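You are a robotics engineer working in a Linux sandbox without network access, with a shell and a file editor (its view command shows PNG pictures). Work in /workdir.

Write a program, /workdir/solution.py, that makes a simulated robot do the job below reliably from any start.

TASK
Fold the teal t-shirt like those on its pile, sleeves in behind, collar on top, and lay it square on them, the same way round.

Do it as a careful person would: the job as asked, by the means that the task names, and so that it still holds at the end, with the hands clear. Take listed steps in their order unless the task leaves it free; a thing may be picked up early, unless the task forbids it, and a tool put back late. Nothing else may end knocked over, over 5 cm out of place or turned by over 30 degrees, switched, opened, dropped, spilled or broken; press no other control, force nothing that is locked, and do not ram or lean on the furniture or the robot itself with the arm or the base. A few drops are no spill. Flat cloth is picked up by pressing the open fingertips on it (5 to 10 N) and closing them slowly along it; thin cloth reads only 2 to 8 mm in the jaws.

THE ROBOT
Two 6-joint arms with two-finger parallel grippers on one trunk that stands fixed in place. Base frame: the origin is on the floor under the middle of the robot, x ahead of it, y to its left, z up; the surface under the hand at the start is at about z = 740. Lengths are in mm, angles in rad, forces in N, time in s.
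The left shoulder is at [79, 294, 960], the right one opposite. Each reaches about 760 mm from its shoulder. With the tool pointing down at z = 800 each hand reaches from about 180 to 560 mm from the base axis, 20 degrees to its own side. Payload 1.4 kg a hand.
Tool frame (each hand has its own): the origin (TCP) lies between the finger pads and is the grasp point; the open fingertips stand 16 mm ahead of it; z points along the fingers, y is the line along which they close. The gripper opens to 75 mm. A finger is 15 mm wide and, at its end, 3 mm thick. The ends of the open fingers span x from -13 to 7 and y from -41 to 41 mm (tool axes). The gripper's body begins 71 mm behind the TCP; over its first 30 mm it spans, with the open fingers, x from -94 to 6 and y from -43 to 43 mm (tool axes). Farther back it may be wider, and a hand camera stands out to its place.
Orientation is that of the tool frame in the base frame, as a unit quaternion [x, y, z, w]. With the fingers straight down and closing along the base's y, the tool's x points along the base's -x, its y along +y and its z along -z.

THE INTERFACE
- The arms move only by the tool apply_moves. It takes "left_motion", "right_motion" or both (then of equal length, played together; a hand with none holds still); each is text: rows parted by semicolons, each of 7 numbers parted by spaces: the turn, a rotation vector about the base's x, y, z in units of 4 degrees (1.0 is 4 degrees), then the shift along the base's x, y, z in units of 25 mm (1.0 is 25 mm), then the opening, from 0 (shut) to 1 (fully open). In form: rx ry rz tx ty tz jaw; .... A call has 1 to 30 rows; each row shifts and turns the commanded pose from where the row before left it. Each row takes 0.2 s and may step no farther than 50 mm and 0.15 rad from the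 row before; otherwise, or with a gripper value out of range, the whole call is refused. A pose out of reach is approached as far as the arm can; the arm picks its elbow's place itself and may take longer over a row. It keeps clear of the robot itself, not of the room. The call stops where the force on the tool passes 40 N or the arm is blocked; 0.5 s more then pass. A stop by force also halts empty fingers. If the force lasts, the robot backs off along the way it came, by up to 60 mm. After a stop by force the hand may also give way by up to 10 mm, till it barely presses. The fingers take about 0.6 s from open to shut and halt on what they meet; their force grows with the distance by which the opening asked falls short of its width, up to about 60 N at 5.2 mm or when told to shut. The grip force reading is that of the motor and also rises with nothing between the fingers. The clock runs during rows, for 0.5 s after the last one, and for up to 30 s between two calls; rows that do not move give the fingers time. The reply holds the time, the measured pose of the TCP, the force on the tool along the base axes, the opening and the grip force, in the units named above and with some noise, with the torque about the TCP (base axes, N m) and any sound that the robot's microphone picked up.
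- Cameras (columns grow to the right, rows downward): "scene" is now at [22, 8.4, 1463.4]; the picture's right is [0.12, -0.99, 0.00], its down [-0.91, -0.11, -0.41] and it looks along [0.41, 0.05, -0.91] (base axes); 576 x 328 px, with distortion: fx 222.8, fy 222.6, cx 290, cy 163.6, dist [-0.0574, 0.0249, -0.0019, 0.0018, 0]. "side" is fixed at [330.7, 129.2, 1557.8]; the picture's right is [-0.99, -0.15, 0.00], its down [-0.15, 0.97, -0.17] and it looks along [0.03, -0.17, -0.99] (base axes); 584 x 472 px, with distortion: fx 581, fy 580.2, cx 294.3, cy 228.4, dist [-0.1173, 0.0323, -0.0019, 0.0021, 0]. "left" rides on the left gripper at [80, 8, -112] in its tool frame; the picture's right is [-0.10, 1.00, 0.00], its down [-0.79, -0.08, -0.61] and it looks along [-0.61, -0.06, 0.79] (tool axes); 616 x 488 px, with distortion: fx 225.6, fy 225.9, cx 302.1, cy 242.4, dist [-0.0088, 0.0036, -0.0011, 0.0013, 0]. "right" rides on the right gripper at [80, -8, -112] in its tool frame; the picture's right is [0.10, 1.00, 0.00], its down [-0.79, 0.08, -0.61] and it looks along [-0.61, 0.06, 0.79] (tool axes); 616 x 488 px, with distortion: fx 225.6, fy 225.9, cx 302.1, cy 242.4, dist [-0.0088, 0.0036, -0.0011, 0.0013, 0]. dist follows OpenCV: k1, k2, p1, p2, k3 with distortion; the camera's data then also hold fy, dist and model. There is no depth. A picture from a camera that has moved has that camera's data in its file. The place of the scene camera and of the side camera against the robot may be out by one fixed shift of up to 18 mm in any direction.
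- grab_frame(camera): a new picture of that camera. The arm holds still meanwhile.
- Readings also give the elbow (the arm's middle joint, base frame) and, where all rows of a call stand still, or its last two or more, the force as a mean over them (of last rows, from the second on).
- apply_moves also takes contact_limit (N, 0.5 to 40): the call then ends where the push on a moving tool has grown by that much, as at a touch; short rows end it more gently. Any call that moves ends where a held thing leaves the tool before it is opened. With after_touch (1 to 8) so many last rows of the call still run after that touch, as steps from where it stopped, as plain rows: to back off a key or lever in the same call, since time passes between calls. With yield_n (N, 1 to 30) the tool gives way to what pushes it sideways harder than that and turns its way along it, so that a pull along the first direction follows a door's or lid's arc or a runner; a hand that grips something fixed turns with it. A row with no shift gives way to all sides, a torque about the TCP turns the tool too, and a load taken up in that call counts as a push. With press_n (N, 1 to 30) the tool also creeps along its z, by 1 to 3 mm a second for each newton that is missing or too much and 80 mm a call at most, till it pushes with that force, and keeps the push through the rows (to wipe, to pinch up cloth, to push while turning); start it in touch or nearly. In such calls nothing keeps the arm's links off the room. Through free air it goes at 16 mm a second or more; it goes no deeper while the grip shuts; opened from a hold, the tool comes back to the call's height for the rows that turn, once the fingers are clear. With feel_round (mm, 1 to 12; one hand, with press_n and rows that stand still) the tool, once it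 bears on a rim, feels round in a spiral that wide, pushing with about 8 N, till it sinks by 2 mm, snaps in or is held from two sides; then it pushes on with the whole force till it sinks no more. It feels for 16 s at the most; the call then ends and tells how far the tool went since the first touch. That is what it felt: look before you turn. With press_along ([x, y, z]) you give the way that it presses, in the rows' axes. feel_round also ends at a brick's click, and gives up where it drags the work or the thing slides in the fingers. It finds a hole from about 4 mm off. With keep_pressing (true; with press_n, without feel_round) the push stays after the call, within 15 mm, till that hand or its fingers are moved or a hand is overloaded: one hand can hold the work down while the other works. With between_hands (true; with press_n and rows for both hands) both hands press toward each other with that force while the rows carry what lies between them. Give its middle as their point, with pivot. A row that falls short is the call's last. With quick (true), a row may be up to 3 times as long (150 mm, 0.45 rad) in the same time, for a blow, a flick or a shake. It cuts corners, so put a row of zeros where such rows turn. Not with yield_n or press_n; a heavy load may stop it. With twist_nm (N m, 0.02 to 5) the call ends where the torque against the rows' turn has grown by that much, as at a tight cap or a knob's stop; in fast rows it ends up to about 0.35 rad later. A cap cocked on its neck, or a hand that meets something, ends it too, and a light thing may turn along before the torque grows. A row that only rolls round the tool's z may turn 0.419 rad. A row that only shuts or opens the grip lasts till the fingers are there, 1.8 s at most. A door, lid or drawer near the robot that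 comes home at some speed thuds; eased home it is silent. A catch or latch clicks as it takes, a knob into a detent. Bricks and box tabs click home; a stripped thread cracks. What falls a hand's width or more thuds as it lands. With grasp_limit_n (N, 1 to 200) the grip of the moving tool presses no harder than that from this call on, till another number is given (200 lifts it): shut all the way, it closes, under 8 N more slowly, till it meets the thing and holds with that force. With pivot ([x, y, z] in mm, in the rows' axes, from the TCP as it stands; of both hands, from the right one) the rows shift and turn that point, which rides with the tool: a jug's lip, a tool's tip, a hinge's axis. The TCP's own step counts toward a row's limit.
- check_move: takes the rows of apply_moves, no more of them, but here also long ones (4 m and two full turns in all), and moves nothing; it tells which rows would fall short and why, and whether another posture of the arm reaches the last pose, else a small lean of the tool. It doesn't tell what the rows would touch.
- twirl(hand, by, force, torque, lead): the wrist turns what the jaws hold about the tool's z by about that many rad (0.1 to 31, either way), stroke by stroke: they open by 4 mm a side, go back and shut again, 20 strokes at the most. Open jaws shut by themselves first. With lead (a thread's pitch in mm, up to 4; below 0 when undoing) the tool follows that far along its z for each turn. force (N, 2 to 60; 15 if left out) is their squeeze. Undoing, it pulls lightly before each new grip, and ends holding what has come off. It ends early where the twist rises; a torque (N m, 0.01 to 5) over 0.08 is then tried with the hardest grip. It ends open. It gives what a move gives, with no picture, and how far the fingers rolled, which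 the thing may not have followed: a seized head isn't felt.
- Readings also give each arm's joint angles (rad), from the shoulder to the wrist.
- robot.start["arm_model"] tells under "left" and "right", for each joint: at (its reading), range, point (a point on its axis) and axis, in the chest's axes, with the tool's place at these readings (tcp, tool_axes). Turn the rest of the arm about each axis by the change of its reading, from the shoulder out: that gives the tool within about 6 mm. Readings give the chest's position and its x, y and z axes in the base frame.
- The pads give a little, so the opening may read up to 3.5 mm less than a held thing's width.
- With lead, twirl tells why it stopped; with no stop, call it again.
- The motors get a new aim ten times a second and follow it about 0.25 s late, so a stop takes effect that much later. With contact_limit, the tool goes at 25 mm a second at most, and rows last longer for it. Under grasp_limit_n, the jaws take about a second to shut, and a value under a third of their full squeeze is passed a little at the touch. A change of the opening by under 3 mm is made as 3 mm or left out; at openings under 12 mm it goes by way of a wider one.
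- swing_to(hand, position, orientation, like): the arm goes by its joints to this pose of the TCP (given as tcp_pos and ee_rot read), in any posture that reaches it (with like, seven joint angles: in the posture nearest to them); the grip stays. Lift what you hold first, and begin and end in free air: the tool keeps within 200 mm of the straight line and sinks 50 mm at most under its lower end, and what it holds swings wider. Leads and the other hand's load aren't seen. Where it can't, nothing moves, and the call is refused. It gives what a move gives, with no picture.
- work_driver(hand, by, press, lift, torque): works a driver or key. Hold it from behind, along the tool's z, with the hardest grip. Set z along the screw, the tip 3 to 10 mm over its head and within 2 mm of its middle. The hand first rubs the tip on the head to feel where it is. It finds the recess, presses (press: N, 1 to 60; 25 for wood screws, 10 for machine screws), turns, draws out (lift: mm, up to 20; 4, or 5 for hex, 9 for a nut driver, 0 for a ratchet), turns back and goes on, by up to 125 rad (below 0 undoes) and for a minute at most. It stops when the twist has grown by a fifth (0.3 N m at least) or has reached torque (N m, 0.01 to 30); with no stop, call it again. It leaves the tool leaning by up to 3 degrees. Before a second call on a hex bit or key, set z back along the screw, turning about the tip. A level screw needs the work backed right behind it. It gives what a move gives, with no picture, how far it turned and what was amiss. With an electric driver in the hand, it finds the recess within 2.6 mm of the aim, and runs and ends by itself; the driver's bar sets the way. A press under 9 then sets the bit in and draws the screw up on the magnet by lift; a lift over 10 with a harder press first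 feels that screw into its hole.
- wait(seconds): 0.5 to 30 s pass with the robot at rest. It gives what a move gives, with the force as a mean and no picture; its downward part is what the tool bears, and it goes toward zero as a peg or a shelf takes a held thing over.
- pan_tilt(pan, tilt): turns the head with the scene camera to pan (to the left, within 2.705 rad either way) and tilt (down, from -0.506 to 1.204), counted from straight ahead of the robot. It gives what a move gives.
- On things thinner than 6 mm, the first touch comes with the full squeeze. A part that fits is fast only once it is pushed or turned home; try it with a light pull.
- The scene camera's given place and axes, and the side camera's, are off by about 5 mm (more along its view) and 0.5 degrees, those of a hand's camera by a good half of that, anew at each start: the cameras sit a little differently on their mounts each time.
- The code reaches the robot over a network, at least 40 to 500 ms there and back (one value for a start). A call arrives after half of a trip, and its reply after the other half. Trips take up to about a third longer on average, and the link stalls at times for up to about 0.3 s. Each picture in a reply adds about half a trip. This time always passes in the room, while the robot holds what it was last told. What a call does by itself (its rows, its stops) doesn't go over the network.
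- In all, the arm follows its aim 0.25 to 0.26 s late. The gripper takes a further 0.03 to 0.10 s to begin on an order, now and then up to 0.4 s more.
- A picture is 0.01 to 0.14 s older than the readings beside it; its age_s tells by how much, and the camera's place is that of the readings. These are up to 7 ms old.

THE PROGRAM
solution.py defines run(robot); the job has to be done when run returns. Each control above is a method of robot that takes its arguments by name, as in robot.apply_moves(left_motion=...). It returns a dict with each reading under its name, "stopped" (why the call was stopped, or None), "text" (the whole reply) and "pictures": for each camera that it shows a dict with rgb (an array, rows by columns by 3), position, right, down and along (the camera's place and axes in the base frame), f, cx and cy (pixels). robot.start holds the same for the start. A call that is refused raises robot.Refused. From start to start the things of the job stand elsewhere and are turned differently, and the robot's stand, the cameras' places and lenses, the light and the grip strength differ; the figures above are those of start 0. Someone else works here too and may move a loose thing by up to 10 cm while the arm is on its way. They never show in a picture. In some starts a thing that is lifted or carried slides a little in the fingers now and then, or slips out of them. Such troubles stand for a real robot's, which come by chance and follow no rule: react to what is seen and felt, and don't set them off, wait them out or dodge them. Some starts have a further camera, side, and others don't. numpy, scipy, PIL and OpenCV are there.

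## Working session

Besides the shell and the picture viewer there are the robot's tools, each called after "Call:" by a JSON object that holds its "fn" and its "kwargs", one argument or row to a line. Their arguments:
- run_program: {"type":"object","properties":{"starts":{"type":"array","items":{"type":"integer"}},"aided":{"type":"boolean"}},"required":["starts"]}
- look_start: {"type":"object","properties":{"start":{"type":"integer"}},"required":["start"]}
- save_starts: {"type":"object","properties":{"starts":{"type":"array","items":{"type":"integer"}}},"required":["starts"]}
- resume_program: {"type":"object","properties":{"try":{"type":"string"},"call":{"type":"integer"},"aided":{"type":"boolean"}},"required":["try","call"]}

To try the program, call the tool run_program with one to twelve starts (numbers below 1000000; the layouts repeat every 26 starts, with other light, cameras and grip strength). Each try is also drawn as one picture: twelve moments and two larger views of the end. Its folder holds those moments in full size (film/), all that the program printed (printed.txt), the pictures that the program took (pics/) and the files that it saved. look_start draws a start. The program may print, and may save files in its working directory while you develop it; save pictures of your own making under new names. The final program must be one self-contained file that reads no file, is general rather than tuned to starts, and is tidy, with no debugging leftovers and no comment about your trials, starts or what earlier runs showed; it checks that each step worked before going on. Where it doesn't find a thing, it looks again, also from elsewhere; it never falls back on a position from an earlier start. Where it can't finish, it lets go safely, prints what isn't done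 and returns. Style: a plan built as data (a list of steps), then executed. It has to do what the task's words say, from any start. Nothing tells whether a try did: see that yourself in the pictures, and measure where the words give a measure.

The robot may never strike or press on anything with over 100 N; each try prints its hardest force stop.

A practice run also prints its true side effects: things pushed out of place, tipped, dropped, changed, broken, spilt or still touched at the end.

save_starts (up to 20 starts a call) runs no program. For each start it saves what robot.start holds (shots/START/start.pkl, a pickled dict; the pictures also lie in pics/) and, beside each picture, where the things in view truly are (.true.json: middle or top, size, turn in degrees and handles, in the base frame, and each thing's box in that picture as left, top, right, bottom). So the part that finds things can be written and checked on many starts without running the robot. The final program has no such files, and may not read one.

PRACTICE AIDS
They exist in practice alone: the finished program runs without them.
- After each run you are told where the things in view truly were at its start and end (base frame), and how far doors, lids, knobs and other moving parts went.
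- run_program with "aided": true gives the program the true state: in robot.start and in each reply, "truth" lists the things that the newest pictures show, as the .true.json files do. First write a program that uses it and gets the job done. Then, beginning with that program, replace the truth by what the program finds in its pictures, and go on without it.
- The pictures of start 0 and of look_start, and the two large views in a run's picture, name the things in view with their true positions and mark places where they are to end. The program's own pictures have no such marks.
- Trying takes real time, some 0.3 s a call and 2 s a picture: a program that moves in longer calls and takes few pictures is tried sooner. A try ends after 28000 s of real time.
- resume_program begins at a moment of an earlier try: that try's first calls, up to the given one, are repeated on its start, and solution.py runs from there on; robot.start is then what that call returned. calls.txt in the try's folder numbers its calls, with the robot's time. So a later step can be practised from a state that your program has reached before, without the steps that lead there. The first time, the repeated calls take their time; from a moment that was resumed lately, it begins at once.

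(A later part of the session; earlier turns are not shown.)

View /workdir/view/a.png

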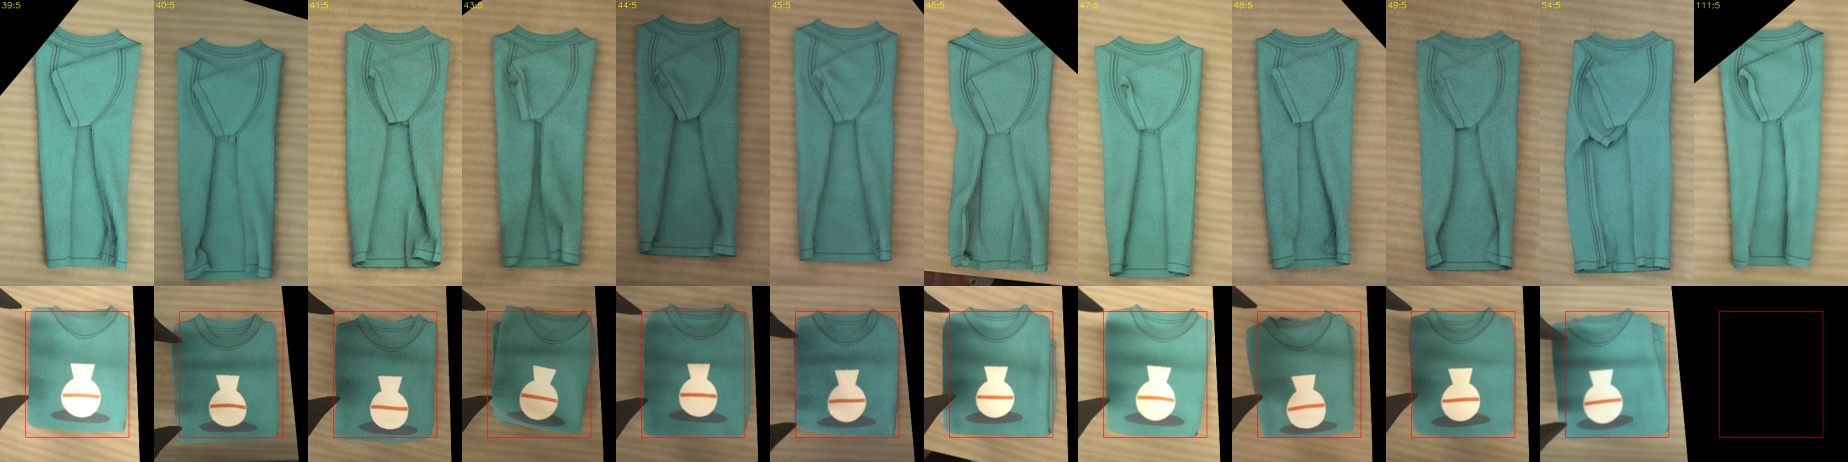

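```bash
cd /workdir && wc -l src/*.py dev/hook.py && cat build.sh && cat src/g_job.py
```

```text
  117 src/a_geom.py
   82 src/b_arm.py
  132 src/c_rig.py
  232 src/d_vision.py
  102 src/e_carry.py
  210 src/f_routes.py
  483 src/g_job.py
   78 dev/hook.py
 1436 total
#!/bin/bash
# build.sh [extra dev files...]
cd /workdir; cat src/[a-z]_*.py "$@" > solution.py; python3 -c "import ast;ast.parse(open('solution.py').read())"


# ---------------------------------------------------------------- the job

HEAD_POSES = [dict(pan=-0.22, tilt=1.05), dict(pan=-0.6, tilt=1.0), dict(pan=0.15, tilt=1.0), dict(pan=-0.22, tilt=0.8)]
# Poses from which the left hand looks at the flat shirt, mirrored for the right: x, y, z, yaw, lean, toward.
SURVEY = [(330, 170, 900, -15, 0, 0), (400, 190, 850, -70, 25, -90), (540, 260, 880, -85, 15, 20),
          (650, 170, 880, -80, 42, -15), (560, 160, 840, 0, 22, -10), (350, 150, 880, 40, 8, 180)]
PRESS = dict(press_n=7, press_along=[0, 0, -1])
HEM_PLACE = vec(258, 0)         # with its hem here, both hands reach all of the shirt


class Job:
    """The robot, what is known of the shirt and the pile, and the steps that fold the one onto the other."""

    def __init__(self, robot):
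        self.rig = Rig(robot)
        self.head_pose, self.head_error = None, np.zeros(6)
        self.view = None                    # the picture on which the present move is planned
        self.shirt = self.packet = None     # the shirt's frame before and after it is folded in half
        self.halves = {"left": SHIRT_HALF, "right": SHIRT_HALF}
        self.pile = self.base = None        # the frames of the pile's upper and lower shirt
        self.home = None                    # where the lower one lay before it was slid
        self.calibrated = self.laid = False

    # ------------------------------------------------------------ looking

    def head_view(self):
        view = View(self.rig.picture("scene"))
        view.position, view.axes = view.position + self.head_error[:3], turn(self.head_error[3:]) @ view.axes
        return view

    def hand_view(self, hand):
        view = View(self.rig.picture(hand))
        view.position, view.axes = hand_camera(hand, self.rig.reading(hand), view, self.rig.model[hand])
        return view

    def look(self, *finders):
        """Runs the finders on a new picture, and on pictures with the head turned elsewhere if they fail."""
        for pose in HEAD_POSES:
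            if pose is not self.head_pose:
                self.rig.reply, self.head_pose = self.rig.robot.pan_tilt(**pose), pose
            self.view = self.head_view()
            try:
                return [find(self.view) for find in finders]
            except Trouble:
                if pose is HEAD_POSES[-1]:
                    raise

    def check_unmoved(self):
        """Makes sure that no cloth has come to lie where the table was bare when the move was planned."""
        places = grid(Frame((0, 0), 0), np.arange(180, 900, 4.0), np.arange(-720, 480, 4.0))
        bare = cv2.erode((self.view.sample(self.view.wood, places, TABLE) > 0.5).astype(np.uint8), np.ones((5, 5))) > 0
        beside = cv2.dilate((self.view.sample(self.view.teal, places, TABLE) > 0).astype(np.uint8), np.ones((15, 15))) > 0
        view = self.head_view()
        if np.sum(bare & beside & (view.sample(view.teal, places, TABLE) > 0)) > 60:
            raise Trouble("something has been moved")

    def outline(self):
        return joined(self.halves["left"], self.halves["right"])

    def on_pile(self, places):
        return self.pile is not None and np.linalg.norm(places - middle(self.pile), axis=-1) < 140

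    def find_shirt(self, view):
        """Finds the shirt before it is folded in half."""
        yaws = self.shirt.yaw + np.arange(-39, 40, 3) if self.shirt else range(-180, 180, 6)
        found, match = search(view, self.outline(), CLOTH + 2, self.on_pile, yaws)
        if match < 0.45:
            raise Trouble("the shirt is not in view")
        self.shirt = found
        self.shirt = self.tracked(view, lambda u, v: u > -50)

    def tracked(self, view, keep):
        """The shirt's frame, fitted to the parts of its outline that `keep` picks by their u and v."""
        points = view.edges()
        local = self.shirt.to_local(points)
        points = points[keep(*local.T) & (np.abs(self.outline().distance(local)) < 55)]
        if len(points) < 40:
            return self.shirt
        folded = all(half is STRIP_HALF for half in self.halves.values())
        return fit_frame(thinned(points, 300), self.outline(), self.shirt, (20, 5, 2), folded)

    def find_packet(self, view):
        found, match = search(view, BOX, TABLE + 12, self.on_pile, self.packet.yaw + np.arange(-40, 41, 5))
        if match < 0.55:
            raise Trouble("the folded shirt is not in view")
        points = view.edges(TABLE + 8)
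        local = found.to_local(points)
        self.packet = fit_frame(points[(np.abs(BOX.distance(local)) < 30) & (local[:, 0] < 190)], BOX, found, (20, 8, 4), True)

    def find_pile(self, view):
        """Finds the pile by the print on its top, which lies toward the folded edge."""
        top = PILE_TOP + 14 * self.laid
        motif = find_motif(view, top)
        frame, outline = (self.packet, BOX) if self.packet else (self.shirt, self.outline())

        def elsewhere(places):
            away = np.linalg.norm(places - motif, axis=-1)
            near = (away > 90) & (away < 240) & (not self.laid)
            away[near] += 240 * (outline.distance(frame.to_local(places[near])) < 12)
            return away > 240

        found = search(view, BOX, (TABLE + top) / 2, elsewhere, range(-90, 90, 5))[0]
        off = wrap(self.base.yaw - found.yaw) if self.laid else bearing((LENGTH / 2, 0) - found.to_local(motif))
        guess = around(middle(found), wrap(found.yaw + 90 * np.round(off / 90)))
        self.pile, self.base = fit_pile(view, guess, motif, top, 5 if self.laid else 0.3)

    def survey(self):
        """Finds the shirt and the pile, and measures the errors of the arms and cameras against the flat shirt."""
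        rig = self.rig
        rig.park()
        self.shirt = self.pile = None
        self.look(self.find_shirt, self.find_pile)
        sights = []
        for x, y, z, yaw, lean, toward in SURVEY:
            rig.swing({h: (vec(x, s * y, z), hand_pose(s * yaw, lean, s * toward), JAW_MAX) for h, s in SIDE.items()}, hold=1)
            for hand in HANDS:
                view = View(rig.picture(hand))
                seen = camera_over_shirt(view, self.shirt, (20, 4))
                if seen:
                    sights.append((hand, rig.reading(hand), view, seen))
        rig.park()
        self.check_unmoved()
        if min(sum(sight[0] == hand for sight in sights) for hand in HANDS) < 2:
            raise Trouble("the hands' cameras don't make out the shirt")
        rig.model, self.head_error, self.shirt = calibrate(self.view, self.shirt, sights)
        self.calibrated = True

    def is_surveyed(self):
        return self.calibrated

    # ------------------------------------------------------------ taking hold and letting go

    def approach(self, goals):
        if room_along({h: [goal] for h, goal in goals.items()}) < -14:
            raise Trouble("the place is out of reach")
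        self.rig.swing(goals, hold=1)
        self.check_unmoved()

    def pinch(self, grips):
        """Presses the open fingertips on the cloth and closes them along it."""
        rig = self.rig
        rig.move({h: [g.waypoint(32)] for h, g in grips.items()})
        rig.move({h: [g.waypoint(9)] for h, g in grips.items()}, step=12)
        for _ in range(4):
            rig.play({h: [(*rig.aim[h], g.opening)] * 4 for h, g in grips.items()}, **PRESS)
            if all(rig.push(h) > 3 for h in grips):
                break
        rows = {}
        for hand, grip in grips.items():
            tip, axes = rig.aim[hand]
            rows[hand] = [(tip - at(grip.outward, 0) * (grip.opening - max(opening, 4)) / 2, axes, opening)
                          for opening in (*np.linspace(grip.opening, 14, 5)[1:], 0, 0, 0, 0)]
        rig.play(rows, **PRESS)
        if not all(map(rig.squeezes, grips)):
            rig.play({h: r[-4:] for h, r in rows.items()}, **PRESS)
        for hand in grips:
            rig.aim[hand][0][2] = rig.reading(hand)[0][2] - 1.5      # pressing has moved the aim

    def take(self, grips, thickness=0.9):
        """Pinches till every hand holds cloth; a hand that has missed, or has too little, tries again farther in."""
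        rig = self.rig
        for depth, least in ((0, thickness), (6, thickness), (14, 0.9), (22, 0.6)):
            self.pinch({h: g.deeper(depth) for h, g in grips.items()})
            grips = {h: g for h, g in grips.items() if not rig.holds(h, least)}
            if not grips:
                return
            rig.move({h: [(rig.pose(h)[0] + z * UP, g.axes, 30) for z in (6, 6, 6, 30)] for h, g in grips.items()})
        raise Trouble("the fingers get no hold of the cloth")

    def carry(self, ways, step):
        """Takes the held cloth along the ways. If a hand loses it or is stopped, the cloth is laid back."""
        rig = self.rig
        ways = {h: [(*rig.pose(h), 0)] + way for h, way in ways.items()}
        arrived = rig.move({h: way[1:] for h, way in ways.items()}, step=step)
        holding = [h for h in ways if rig.holds(h)]
        if arrived and len(holding) == len(ways):
            return
        if holding:
            passed = rig.progress(holding[0], ways[holding[0]])
            rig.move({h: [(tip + 6 * UP, axes, 0) for tip, axes, _ in way[passed::-1]] for h, way in ways.items()}, step=step)
        raise Trouble("the cloth has slipped from the fingers" if len(holding) < len(ways) else "the arm was stopped")

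    def let_go(self, sweeps, opening=36):
        """Opens the jaws, strokes the edge that stood between them flat, and takes the hands up and away."""
        rig, ways = self.rig, {}
        rig.move({h: [(*rig.pose(h), opening)] for h in sweeps})
        for hand, sweep in sweeps.items():
            tip, axes = rig.pose(hand)
            tips = [tip + at(sweep, z) for z in (2, 32, 85)]
            leans = LEANS @ axes
            ways[hand] = [(t, fitting(hand, [t], leans), opening) for t in tips]
        rig.move(ways, step=16)
        rig.park(sweeps)

    def withdraw(self):
        """Sets down what the hands still hold and takes them out of the way."""
        rig, ways = self.rig, {}
        for hand in filter(rig.holds, HANDS):
            tip, axes = rig.pose(hand)
            rest = (PILE_TOP if self.on_pile(tip[:2]) else TABLE) + 30
            ways[hand] = [(at(tip, min(tip[2], rest)), axes, 0)]
        if ways:
            rig.move(ways, step=16)
        low = [h for h in HANDS if rig.pose(h)[0][2] < TABLE + 130]
        if low:
            self.let_go({h: vec(0, 0) for h in low})
        rig.park()

    # ------------------------------------------------------------ bringing the shirt within reach

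    def work_place(self):
        """Where the flat shirt is to lie: in the middle, or as far beside that as the pile demands."""
        places = (Frame(HEM_PLACE + (0, y), 0) for y in range(0, 200, 10))
        return best_of(places, lambda place: clearance(SHIRT, place, self.pile) - 50)

    def part_frame(self, hand, spot):
        """The flat shirt's frame as the outline round one spot tells it. It differs where the shirt is wrinkled."""
        return self.tracked(self.view, lambda u, v: np.hypot(u - spot[0], SIDE[hand] * v - spot[1]) < 170)

    def strayed(self, frame, spot):
        """How far a spot, on the worse of the two sides, lies from its place in a frame."""
        places = {h: (spot[0], side * spot[1]) for h, side in SIDE.items()}
        return max(np.linalg.norm(self.part_frame(h, spot).xy(*place) - frame.xy(*place)) for h, place in places.items())

    def is_flat(self):
        return all(self.strayed(self.shirt, end) < 14 for end in ENDS)

    def is_centred(self):
        self.look(self.find_shirt, self.find_pile)
        du, dv = self.work_place().to_local(self.shirt.xy(240, 0)) - (240, 0)
        placed = -13 < du < 20 and abs(dv) < 35 and abs(wrap(self.shirt.yaw)) < 8
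        return placed and clearance(SHIRT, self.shirt, self.pile) > 25 and self.is_flat()

    def centre_shirt(self):
        """Draws the shirt by the end that leads; a wrinkled one by the end that is most out of place."""
        goal = self.work_place()
        if self.is_flat():
            wish = 230 + 4 * (goal.xy(240, 0) - self.shirt.xy(240, 0)) @ self.shirt.u
        else:
            wish = max(ENDS, key=lambda end: self.strayed(goal, end))[0]
            goal = Frame(goal.xy(6 * np.sign(wish - 230), 0), goal.yaw)     # a little farther, to draw it taut
        spot = drag_spot(self.shirt, goal, wish)
        starts = {h: self.part_frame(h, spot) for h in HANDS}
        grips = {h: drag_grip(h, starts[h], spot) for h in HANDS}
        self.approach({h: g.waypoint(70) for h, g in grips.items()})
        self.take(grips)
        self.rig.move({h: drag_way(h, starts[h], goal, spot) for h in HANDS}, step=14)
        self.let_go({h: side * 32 * goal.v for h, side in SIDE.items()}, 30)

    # ------------------------------------------------------------ folding

    def overhang(self, hand):
        """Points of the cloth's edge, in the shirt's frame, that lie too far to a side for the folded shirt."""
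        points = self.view.edges()
        local = self.shirt.to_local(points[~self.on_pile(points)])
        out = SIDE[hand] * local[:, 1]
        return local[(out > WIDTH / 2 + 17) & (out < 275) & (np.abs(local[:, 0] - 220) < 230)]

    def look_at_side(self, hand):
        """Finds the shirt, and how far one of its sides is folded."""
        def find(view):
            shapes, matches = (SHIRT_HALF, CORNER_HALF, STRIP_HALF), []
            for self.halves[hand] in shapes:
                matches.append(search(view, self.outline(), CLOTH + 2, self.on_pile, self.shirt.yaw + np.arange(-16, 17, 4))[1])
            self.halves[hand] = shapes[np.argmax(matches)]
            self.find_shirt(view)

        self.look(find)

    def lay_over(self, hand, grip, rest):
        """Takes the cloth at a side and lays it over toward the middle, in a low arc."""
        shirt, side = self.shirt, SIDE[hand]
        target = at(shirt.xy(rest[0], side * rest[1]), TABLE + 14)
        axes = free_axes(hand, [target], shirt.yaw, hand_pose(shirt.yaw, 30, shirt.yaw + side * 90))
        self.take({hand: grip})
        self.carry({hand: arc(self.rig.pose(hand), (target, axes), 14)}, 40)
        self.let_go({hand: -side * 36 * shirt.v}, 16)

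    def sighted_grip(self, hand, spot, keep):
        """Takes a hand over a spot of the shirt, and finds its grip there by the part of the outline that it sees."""
        self.approach({hand: side_grip(hand, self.shirt, *spot).waypoint(90)})
        return side_grip(hand, self.tracked(self.hand_view(hand), lambda u, v: keep(u, SIDE[hand] * v)), *spot)

    def corner_is_in(self, hand):
        self.look_at_side(hand)
        return self.halves[hand] is not SHIRT_HALF

    def fold_corner(self, hand):
        self.lay_over(hand, self.sighted_grip(hand, CORNER, lambda u, v: (v > -50) & (u < 400)), CORNER_REST)

    def side_is_in(self, hand):
        self.look_at_side(hand)
        return len(self.overhang(hand)) < 8

    def fold_side(self, hand):
        """Draws the sleeve across the back, which takes the side with it."""
        overhang = self.overhang(hand) * (1, SIDE[hand])
        farthest = overhang[np.argmax(overhang[:, 1])]
        if self.halves[hand] is not STRIP_HALF and farthest[1] > CUFF[1] - 25:
            self.lay_over(hand, self.sighted_grip(hand, CUFF, lambda u, v: (v > 0) & (u > 245)), SLEEVE_REST)
        else:       # only a part still lies outside: that is laid over the fold's line
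            u, v = farthest - (0, 18)
            grip = side_grip(hand, self.shirt, u, v)
            self.approach({hand: grip.waypoint(90)})
            self.lay_over(hand, grip, (u, min(186 - v, 66)))

    def hem_edge(self, v):
        """The u at which the cloth begins, at a given v."""
        along, across = self.shirt.to_local(self.view.edges(CLOTH + 2)).T
        near = along[(np.abs(across - v) < 10) & (along > -40) & (along < 90)]
        return np.percentile(near, 40) if len(near) else 0.0

    def is_halved(self):
        def find(view):
            self.packet = None
            places = grid(Frame((0, 0), 0), np.arange(180, 900, 5.0), np.arange(-400, 480, 5.0))
            cloth = self.shirt.to_local(places[(view.sample(view.garment, places, CLOTH) > 0.5) & ~self.on_pile(places)])
            along = cloth[np.abs(cloth[:, 1]) < 150, 0]
            if len(along) and np.ptp(np.percentile(along, (3, 97))) < 1.25 * LENGTH:
                self.packet = self.shirt
                self.find_packet(view)
            else:
                self.find_shirt(view)

        self.look(find)
        return self.packet is not None

    def fold_in_half(self):
        shirt, ways = self.shirt, {}
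        edge = {h: self.hem_edge(side * HEM_SPAN) for h, side in SIDE.items()}
        grips = {h: end_grip(h, shirt.xy(edge[h] + 26, side * HEM_SPAN), shirt.yaw, shirt.yaw + 180, 3.5, 40, TABLE + 3)
                 for h, side in SIDE.items()}
        self.approach({h: g.waypoint(70) for h, g in grips.items()})
        self.take(grips)
        for hand, side in SIDE.items():
            target = at(shirt.xy(HEM_REST[0] - edge[hand], HEM_REST[1] + side * HEM_SPAN), TABLE + 31)
            axes = rolled_axes(hand, [target, target + at(36 * shirt.u, 0)], grips[hand].axes, shirt.v)
            ways[hand] = arc(self.rig.pose(hand), (target, axes), 20)
        self.carry(ways, 40)
        self.let_go({h: 36 * shirt.u for h in HANDS})

    # ------------------------------------------------------------ turning the folded shirt round

    def is_turned(self):
        self.look(self.find_packet)
        return abs(wrap(self.packet.yaw + 180)) < 25

    def turn_packet(self):
        """Drags the folded shirt by a corner till its folded edge faces away from the robot."""
        rig = self.rig
        along, across = self.packet.to_local(self.view.edges(TABLE + 8)).T
        sides = np.abs(across[(np.abs(along - 45) < 20) & (np.abs(across) < 120)])
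        grip, way, frames = turning_route(self.packet, np.median(sides) + 5 if len(sides) else WIDTH / 2)
        self.approach({"left": grip.waypoint(70)})
        self.take({"left": grip})
        rig.move({"left": way}, step=22)
        self.packet = frames[rig.progress("left", way)]
        self.let_go({"left": -30 * heading(self.packet.yaw - DIAGONAL)})

    # ------------------------------------------------------------ sliding the pile

    def push_pile(self, plan):
        """Makes a plan's first push; only its beginning if the fingertips can't spread enough to steer the pile."""
        if not plan:
            raise Trouble("no way is found to slide the pile")
        rig, hand, push = self.rig, "right", plan[0]
        steers = min(push_waypoint(push, f)[2] for f in (0, 0.5, 1)) > 45
        part = 1 if steers else min(1, 90 / abs(push.length))
        stages = np.linspace(0, part, 9)
        self.approach({hand: push_waypoint(push, 0, 30, 70)})
        self.home = self.home or push.start
        way = [push_waypoint(push, f) for f in stages]
        if rig.move({hand: [push_waypoint(push, 0, 30)]}, step=20):
            rig.move({hand: way}, step=12)
        reached = stages[rig.progress(hand, way)]
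        self.pile = self.base = pushed(push, reached)
        rig.move({hand: [push_waypoint(push, reached, 25, up) for up in (4, 85)]}, step=25)
        rig.park([hand])

    def pile_is_near(self):
        self.look(self.find_pile, self.find_packet)
        return abs(self.pile.yaw) < 16 and flip_room(self.packet, self.pile) > -4

    def fetch_pile(self):
        """Slides the pile up beside the folded shirt, where both hands reach over it."""
        def misfit(place):
            return np.hypot((middle(place)[0] - 415) / 90, place.yaw / 16)

        def will_do(place):
            return flip_room(self.packet, around(middle(place) + (0, -8), place.yaw)) > 0

        y = self.packet.to_world(BOX.corners)[:, 1].min() - 128
        self.push_pile(plan_pushes(self.base, y, range(-10, 11, 4), misfit, will_do, y))

    def pile_is_home(self):
        if self.home is None:
            return True
        self.look(self.find_pile)
        distance, degrees = apart(self.base, self.home)
        return distance < 32 and degrees < 20

    def return_pile(self):
        way = np.sign(middle(self.home)[1] - middle(self.base)[1])
        goal = around(middle(self.home) + (0, 10 * way), self.home.yaw)        # the arm gives as it pushes

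        def plan(tolerance):
            return plan_pushes(self.base, middle(goal)[1], goal.yaw + np.arange(-20, 21, 2),
                               lambda place: np.hypot(*np.divide(apart(place, goal), tolerance)), bool, -100)

        self.push_pile(plan((20, 18)) or plan((38, 26)))

    # ------------------------------------------------------------ laying the shirt on the pile

    def is_laid(self):
        if not self.laid:
            self.look(self.find_pile, self.find_packet)
        return self.laid

    def top_outline(self):
        """The outline of the pile with the shirt on it, in the pile's frame, as a hand's camera sees it from above."""
        hand = "right"
        self.rig.swing({hand: overhead(self.pile)}, hold=2)
        view = self.hand_view(hand)
        self.rig.park([hand])
        self.top_view = view
        local = self.pile.to_local(view.edges(PILE_TOP + 8))
        return local[BOX.distance(local) < 120]

    def lay_on_pile(self):
        """Lifts the shirt by its folded edge and lays it on the pile from the collar on, which turns it face up."""
        rig, grips = self.rig, edge_grips(self.packet)
        out, back = (edge_ways(grips, stations) for stations in flip_stations(self.packet, self.pile))
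        self.approach({h: g.waypoint(70) for h, g in grips.items()})
        self.take(grips, 4)
        self.carry(out, 16)
        self.laid = True
        if not rig.move(back, step=14) and any(map(rig.holds, HANDS)):       # one hand can finish it
            passed = rig.progress("left", back["left"])
            rig.move({h: way[passed:] for h, way in back.items()}, step=14)
        self.let_go({h: -33 * self.pile.u for h in HANDS})


# ---------------------------------------------------------------- the plan

Step = namedtuple("Step", "name is_done act arguments tries always", defaults=[False])

PLAN = [Step("look the table over", Job.is_surveyed, Job.survey, (), 3),
        Step("draw the shirt within reach", Job.is_centred, Job.centre_shirt, (), 5),
        Step("turn the left hem corner in", Job.corner_is_in, Job.fold_corner, ("left",), 3),
        Step("fold the left side in", Job.side_is_in, Job.fold_side, ("left",), 4),
        Step("turn the right hem corner in", Job.corner_is_in, Job.fold_corner, ("right",), 3),
        Step("fold the right side in", Job.side_is_in, Job.fold_side, ("right",), 4),
        Step("fold the hem up to the collar", Job.is_halved, Job.fold_in_half, (), 4),
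        Step("turn the folded shirt round", Job.is_turned, Job.turn_packet, (), 4),
        Step("slide the pile within reach", Job.pile_is_near, Job.fetch_pile, (), 6),
        Step("lay the shirt on the pile", Job.is_laid, Job.lay_on_pile, (), 3),
        Step("slide the pile back", Job.pile_is_home, Job.return_pile, (), 6, always=True)]


def carry_out(job, step):
    """Looks whether a step is done and acts if it isn't, over and over. False when its tries are used up."""
    for left in range(step.tries, -1, -1):
        try:
            if step.is_done(job, *step.arguments):
                return True
            if left:
                step.act(job, *step.arguments)
        except (Trouble, job.rig.robot.Refused) as trouble:
            print(f"{step.name}: {trouble}")
            with suppress(Trouble, job.rig.robot.Refused):
                job.withdraw()
    return False


def run(robot):
    job, undone = Job(robot), []
    for step in PLAN:
        if (undone and not step.always) or not carry_out(job, step):
            undone.append(step.name)
    if undone:
        print("Not done: " + "; ".join(undone))
```

```bash
cd /workdir && cat src/f_routes.py
```

```text
# ---------------------------------------------------------------- routes

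# Where the flat shirt is taken and where that place is let go, in its frame, for its left side.
CORNER, CORNER_REST = (26, 146), (32, 67)
CUFF, SLEEVE_REST = (332, 238), (350, -47)
ENDS = [(30, 135), (326, 226)]  # where it is held at its hem and at its sleeves to draw it flat
HEM_SPAN, EDGE_SPAN = 67, 60    # from the middle of the hem, or of the folded edge, to either hand
HEM_REST = (380, 8)             # where the hem is let go: off the middle, since carrying the shirt sideways shifts it
DIAGONAL = 40                   # degrees between a folded shirt's side and its diagonal
HITCH = 36                      # from a corner, along the diagonal, to where it is held
TRAIL = 165                     # from there to the point about which the dragged shirt swings
TURNING_POINT = vec(345, 95)    # turned about this point, the folded shirt ends within reach of both hands
# The way of the folded edge as the shirt is turned over onto the pile: u in the pile's frame, height, roll.
LAG = 18                # by so much the collar end trails when the shirt is carried sideways
FLIP = [(325, 135, 0), (290, 138, 0), (230, 144, 0), (170, 142, 0), (100, 114, 10), (50, 77, 20), (18, 63, 25)]


def side_grip(hand, shirt, u, v, opening=36, lean=0):
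    """A pinch across the flat shirt's left or right edge."""
    spot = shirt.xy(u, SIDE[hand] * v)
    outside = spot + SIDE[hand] * opening / 2 * shirt.v
    outward = shirt.yaw + SIDE[hand] * 90
    axes = pinch_axes(hand, [at(spot, TABLE), at(outside, TABLE + 90)], shirt.yaw, outward, 2, lean)
    return Grip(spot, outward, axes, opening)


def end_grip(hand, spot, yaw, outward, dip, opening, z):
    """One of two pinches across an edge that faces toward the robot or away from it.

    The hands lean apart, though not so far that a camera would come down on the pile.
    To reach farther they toe in."""
    def grip(toe, lean):
        across, way = yaw - SIDE[hand] * (90 - toe), outward + SIDE[hand] * toe
        return Grip(spot, way, dipped(hand_pose(across, lean, across), way, dip), opening, z)

    grips = (grip(toe, lean) for toe in (0, 8, 16, 24, 32) for lean in (25, 28, 22, 31))
    return best_of(grips, lambda g: room_along({hand: [g.waypoint(0), g.waypoint(70)]}))


def drag_grip(hand, shirt, spot):
    return side_grip(hand, shirt, *spot, 46, 25)


def drag_spot(start, goal, wish):
    """Where both hands can hold the flat shirt's sides to draw it to a goal, as near to the wished u as can be."""
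    def room_at(spot):
        return room_along({h: [drag_grip(h, frame, spot).waypoint(0) for frame in (start, goal)] for h in HANDS})

    spots = [ENDS[1]] + [(u, 135) for u in range(30, 231, 40)]
    return best_of(sorted(spots, key=lambda spot: abs(spot[0] - wish)), room_at)


def drag_way(hand, start, goal, spot):
    """The way, just over the table, on which a hand draws its side of the shirt from one frame to another."""
    way = []
    for f in np.linspace(0, 1, 7):
        frame = glide(start, goal, f)
        axes = drag_grip(hand, frame, spot).axes
        way.append((at(frame.xy(spot[0], SIDE[hand] * (spot[1] + 2)), TABLE + 10 + heel(axes)), axes, 0))
    return way


def tow(diagonal, corners):
    """The places of the held corner and the diagonal's bearings, as the folded shirt follows it like a trailer."""
    path = [(diagonal.xy(HITCH, 0), diagonal.yaw)]
    for corner in corners:
        start = path[-1][0]
        for place in np.linspace(start, corner, int(np.linalg.norm(corner - start) / 18) + 2)[1:]:
            hitch, yaw = path[-1]
            if (place - hitch) @ heading(yaw) > 6:      # cloth can't be pushed
                return path
            path.append((place, yaw + wrap(bearing(hitch + TRAIL * heading(yaw) - place) - yaw)))
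    return path


def turning_route(packet, half_width):
    """The left hand's grip at a corner of the folded edge, the way that turns the shirt round, and its frames on it."""
    def axle(path):
        return path[-1][0] + TRAIL * heading(path[-1][1])

    hand = "left"
    diagonal = Frame(packet.xy(0, half_width), wrap(packet.yaw + 90) - 90 - DIAGONAL)
    spot = diagonal.xy(HITCH + 6, 0)
    axes = pinch_axes(hand, [at(spot, TABLE), at(diagonal.xy(15, 0), TABLE + 70)], diagonal.yaw + 90, diagonal.yaw + 180, 3)
    bends = [[vec(248, y)] for y in range(0, 130, 20)] + [[]]
    paths = [tow(diagonal, bend + [vec(248, y)]) for bend in bends for y in range(200, 270, 15)] + [tow(diagonal, [])]
    path = min(paths, key=lambda path: np.linalg.norm((axle(path) - TURNING_POINT) * (2, 1)))
    centre, first, last = axle(path), path[-1][1], -180 - DIAGONAL
    path += [(centre - TRAIL * heading(yaw), yaw) for yaw in np.linspace(first, last, int(abs(last - first) / 6) + 2)[1:]]
    way, frames = [], []
    for hitch, yaw in path:
        tip, radial = at(hitch, TABLE + 22), bearing(hitch - ARM_BASE[hand][:2])
        roll = np.clip(yaw + 90, radial - 106, radial + 106)
        way.append((tip, fitting(hand, [tip], (hand_pose(roll, t, radial) for t in nearest_first(range(-30, 50, 3), 0))), 0))
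        frames.append(Frame(Frame(hitch - HITCH * heading(yaw), yaw + DIAGONAL).xy(0, -half_width), yaw + DIAGONAL))
    return Grip(spot, diagonal.yaw + 180, axes, 54, TABLE + 4), way, frames


def edge_grips(packet):
    """Both hands' grips at the folded edge, when that faces away from the robot."""
    yaw = wrap(packet.yaw + 180)
    return {h: end_grip(h, packet.xy(34, -side * EDGE_SPAN), yaw, yaw, 4.5, 54, TABLE + 4) for h, side in SIDE.items()}


def edge_ways(grips, stations):
    """The ways of two hands that hold an edge. A station is (frame of the edge, height, roll about the edge)."""
    ways = {h: [] for h in HANDS}
    for frame, height, roll in stations:
        for hand, side in SIDE.items():
            tip = at(frame.xy(0, side * (EDGE_SPAN + 1)), TABLE + height)
            axes = turn((frame.yaw - bearing(grips[hand].outward)) * UP) @ grips[hand].axes
            ways[hand].append((tip, rolled_axes(hand, [tip], axes, frame.v, roll), 0))
    return ways


def flip_stations(packet, pile):
    """Stations that lift the folded edge and bring it beyond the pile, and those that draw it back over the pile.

    The collar end stays on the table meanwhile, so that its weight keeps the folds shut."""
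    back = [(Frame(pile.xy(u, 0), pile.yaw), height, roll) for u, height, roll in FLIP]
    beyond, height, _ = back[0]
    start = Frame(packet.xy(30, 0), wrap(packet.yaw + 180))
    askew = WIDTH / 2 * max(0, np.sin(np.radians(pile.yaw - start.yaw)))    # so far a trailing corner juts toward the pile
    beside = Frame(beyond.xy(askew, beyond.to_local(start.origin)[1]), pile.yaw)
    out = [(start, 30, 0), (glide(start, beside, 0.5), 85, 0)]
    past = Frame(beyond.xy(0, -LAG), pile.yaw)
    return out + [(glide(beside, past, f), height, 0) for f in np.linspace(0, 1, 5)] + back[:1], back[1:]


def flip_room(packet, pile):
    out, back = flip_stations(packet, pile)
    return room_along(edge_ways(edge_grips(packet), [out[2], out[-2], back[-1]]))


def overhead(pile):
    """A waypoint at which the right hand's camera is above the pile, with the fingers out of its way."""
    def waypoint(u, tilt):
        axes = turn(-tilt * at(pile.v, 0)) @ hand_pose(pile.yaw + 90, -8, pile.yaw + 90)
        return at(pile.xy(u, -25), PILE_TOP + 290) - axes @ TIP_TO_CAMERA, axes, JAW_MAX

    choices = (waypoint(u, tilt) for u in (110, 70, 30) for tilt in (0, 10, 20, 30))
    return best_of(choices, lambda w: slack("right", *w[:2]))


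# Degrees by which a pushing hand leans away from the pile, and tilts along its side to reach farther; best first.
PUSH_POSES = sorted(((lean, tilt) for lean in (9, 5, 1) for tilt in range(0, 58, 7)), key=lambda p: p[1] - 0.5 * p[0])
SKIM = 10               # height of the fingertips over the table
GYRATION = 80           # of the pile's friction on the table
Push = namedtuple("Push", "start length swing")       # the length counts to the pile's left, the swing in degrees


def pushed(push, f=1.0):
    """Where the pile is after a part f of a push on its side. It runs like a cart, straight or along an arc."""
    chord = f * push.length * np.sinc(f * push.swing / 360) * heading(push.start.yaw + 90 + f * push.swing / 2)
    return around(middle(push.start) + chord, push.start.yaw + f * push.swing)


def push_to(start, y, yaw):
    """The push that ends at a given y and yaw."""
    step = middle(pushed(Push(start, 1, yaw - start.yaw))) - middle(start)
    return Push(start, (y - middle(start)[1]) / step[1], yaw - start.yaw)


def push_offset(push):
    """How far from the middle of its side the pile has to be pushed."""
    return GYRATION**2 * np.radians(push.swing) / (push.length or 1e-6)


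def push_waypoint(push, f, back=0, up=0):
    """The right hand with both fingertips low at the pile's side. Its tilt may leave them little room to spread."""
    frame, way = pushed(push, f), np.sign(push.length)
    place = frame.xy(LENGTH / 2 + push_offset(push), -way * (WIDTH / 2 + 4 + back))

    def waypoint(lean, tilt):
        axes = turn(-tilt * at(frame.v, 0)) @ hand_pose(frame.yaw - way * 90, lean, frame.yaw + way * 90)
        opening = 9 / max(abs(axes[2, 1]), 9 / JAW_MAX)
        return at(place, TABLE + SKIM + heel(axes) + opening / 2 * abs(axes[2, 1]) + up), axes, opening

    return best_of((waypoint(*pose) for pose in PUSH_POSES), lambda w: slack("right", *w[:2]))


def plan_pushes(start, y, yaws, misfit, will_do, limit):
    """The fewest pushes that take the pile to a given y and one of the yaws, never farther left than the limit.

    Of the places whose misfit is under 1, the best is taken that will do. None if there is no such place."""
    def allowed(push):
        (x, y), yaw = middle(pushed(push)), push.start.yaw + push.swing
        return abs(push_offset(push)) < 62 and 315 < x < 650 and -640 < y < limit + 1 and abs(yaw) < 46

    def effort(plan):
        stretch = [np.linalg.norm(middle(pushed(push)) - ARM_BASE["right"][:2]) for push in plan]
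        return misfit(pushed(plan[-1])) + sum(abs(push_offset(push)) for push in plan) / 150 + max(stretch) / 200

    @cache
    def in_reach(push):
        return room_along({"right": [push_waypoint(push, 0, 30, 70), push_waypoint(push, 0.5), push_waypoint(push, 1)]}) > -6

    openings = [([], start)]
    for _ in range(3):
        plans = [plan + [push_to(end, y, yaw)] for plan, end in openings for yaw in yaws]
        plans = [plan for plan in plans if misfit(pushed(plan[-1])) < 1 and allowed(plan[-1])]
        for plan in sorted(plans, key=effort)[:200]:
            if all(map(in_reach, plan)) and will_do(pushed(plan[-1])):
                return plan
        further = [(plan, Push(end, length, swing)) for plan, end in openings[:60]
                   for length in (-140, -70, 70, 120, 190) for swing in range(-48, 49, 12)]
        openings = [(plan + [push], pushed(push)) for plan, push in further if allowed(push)]
    return None
```

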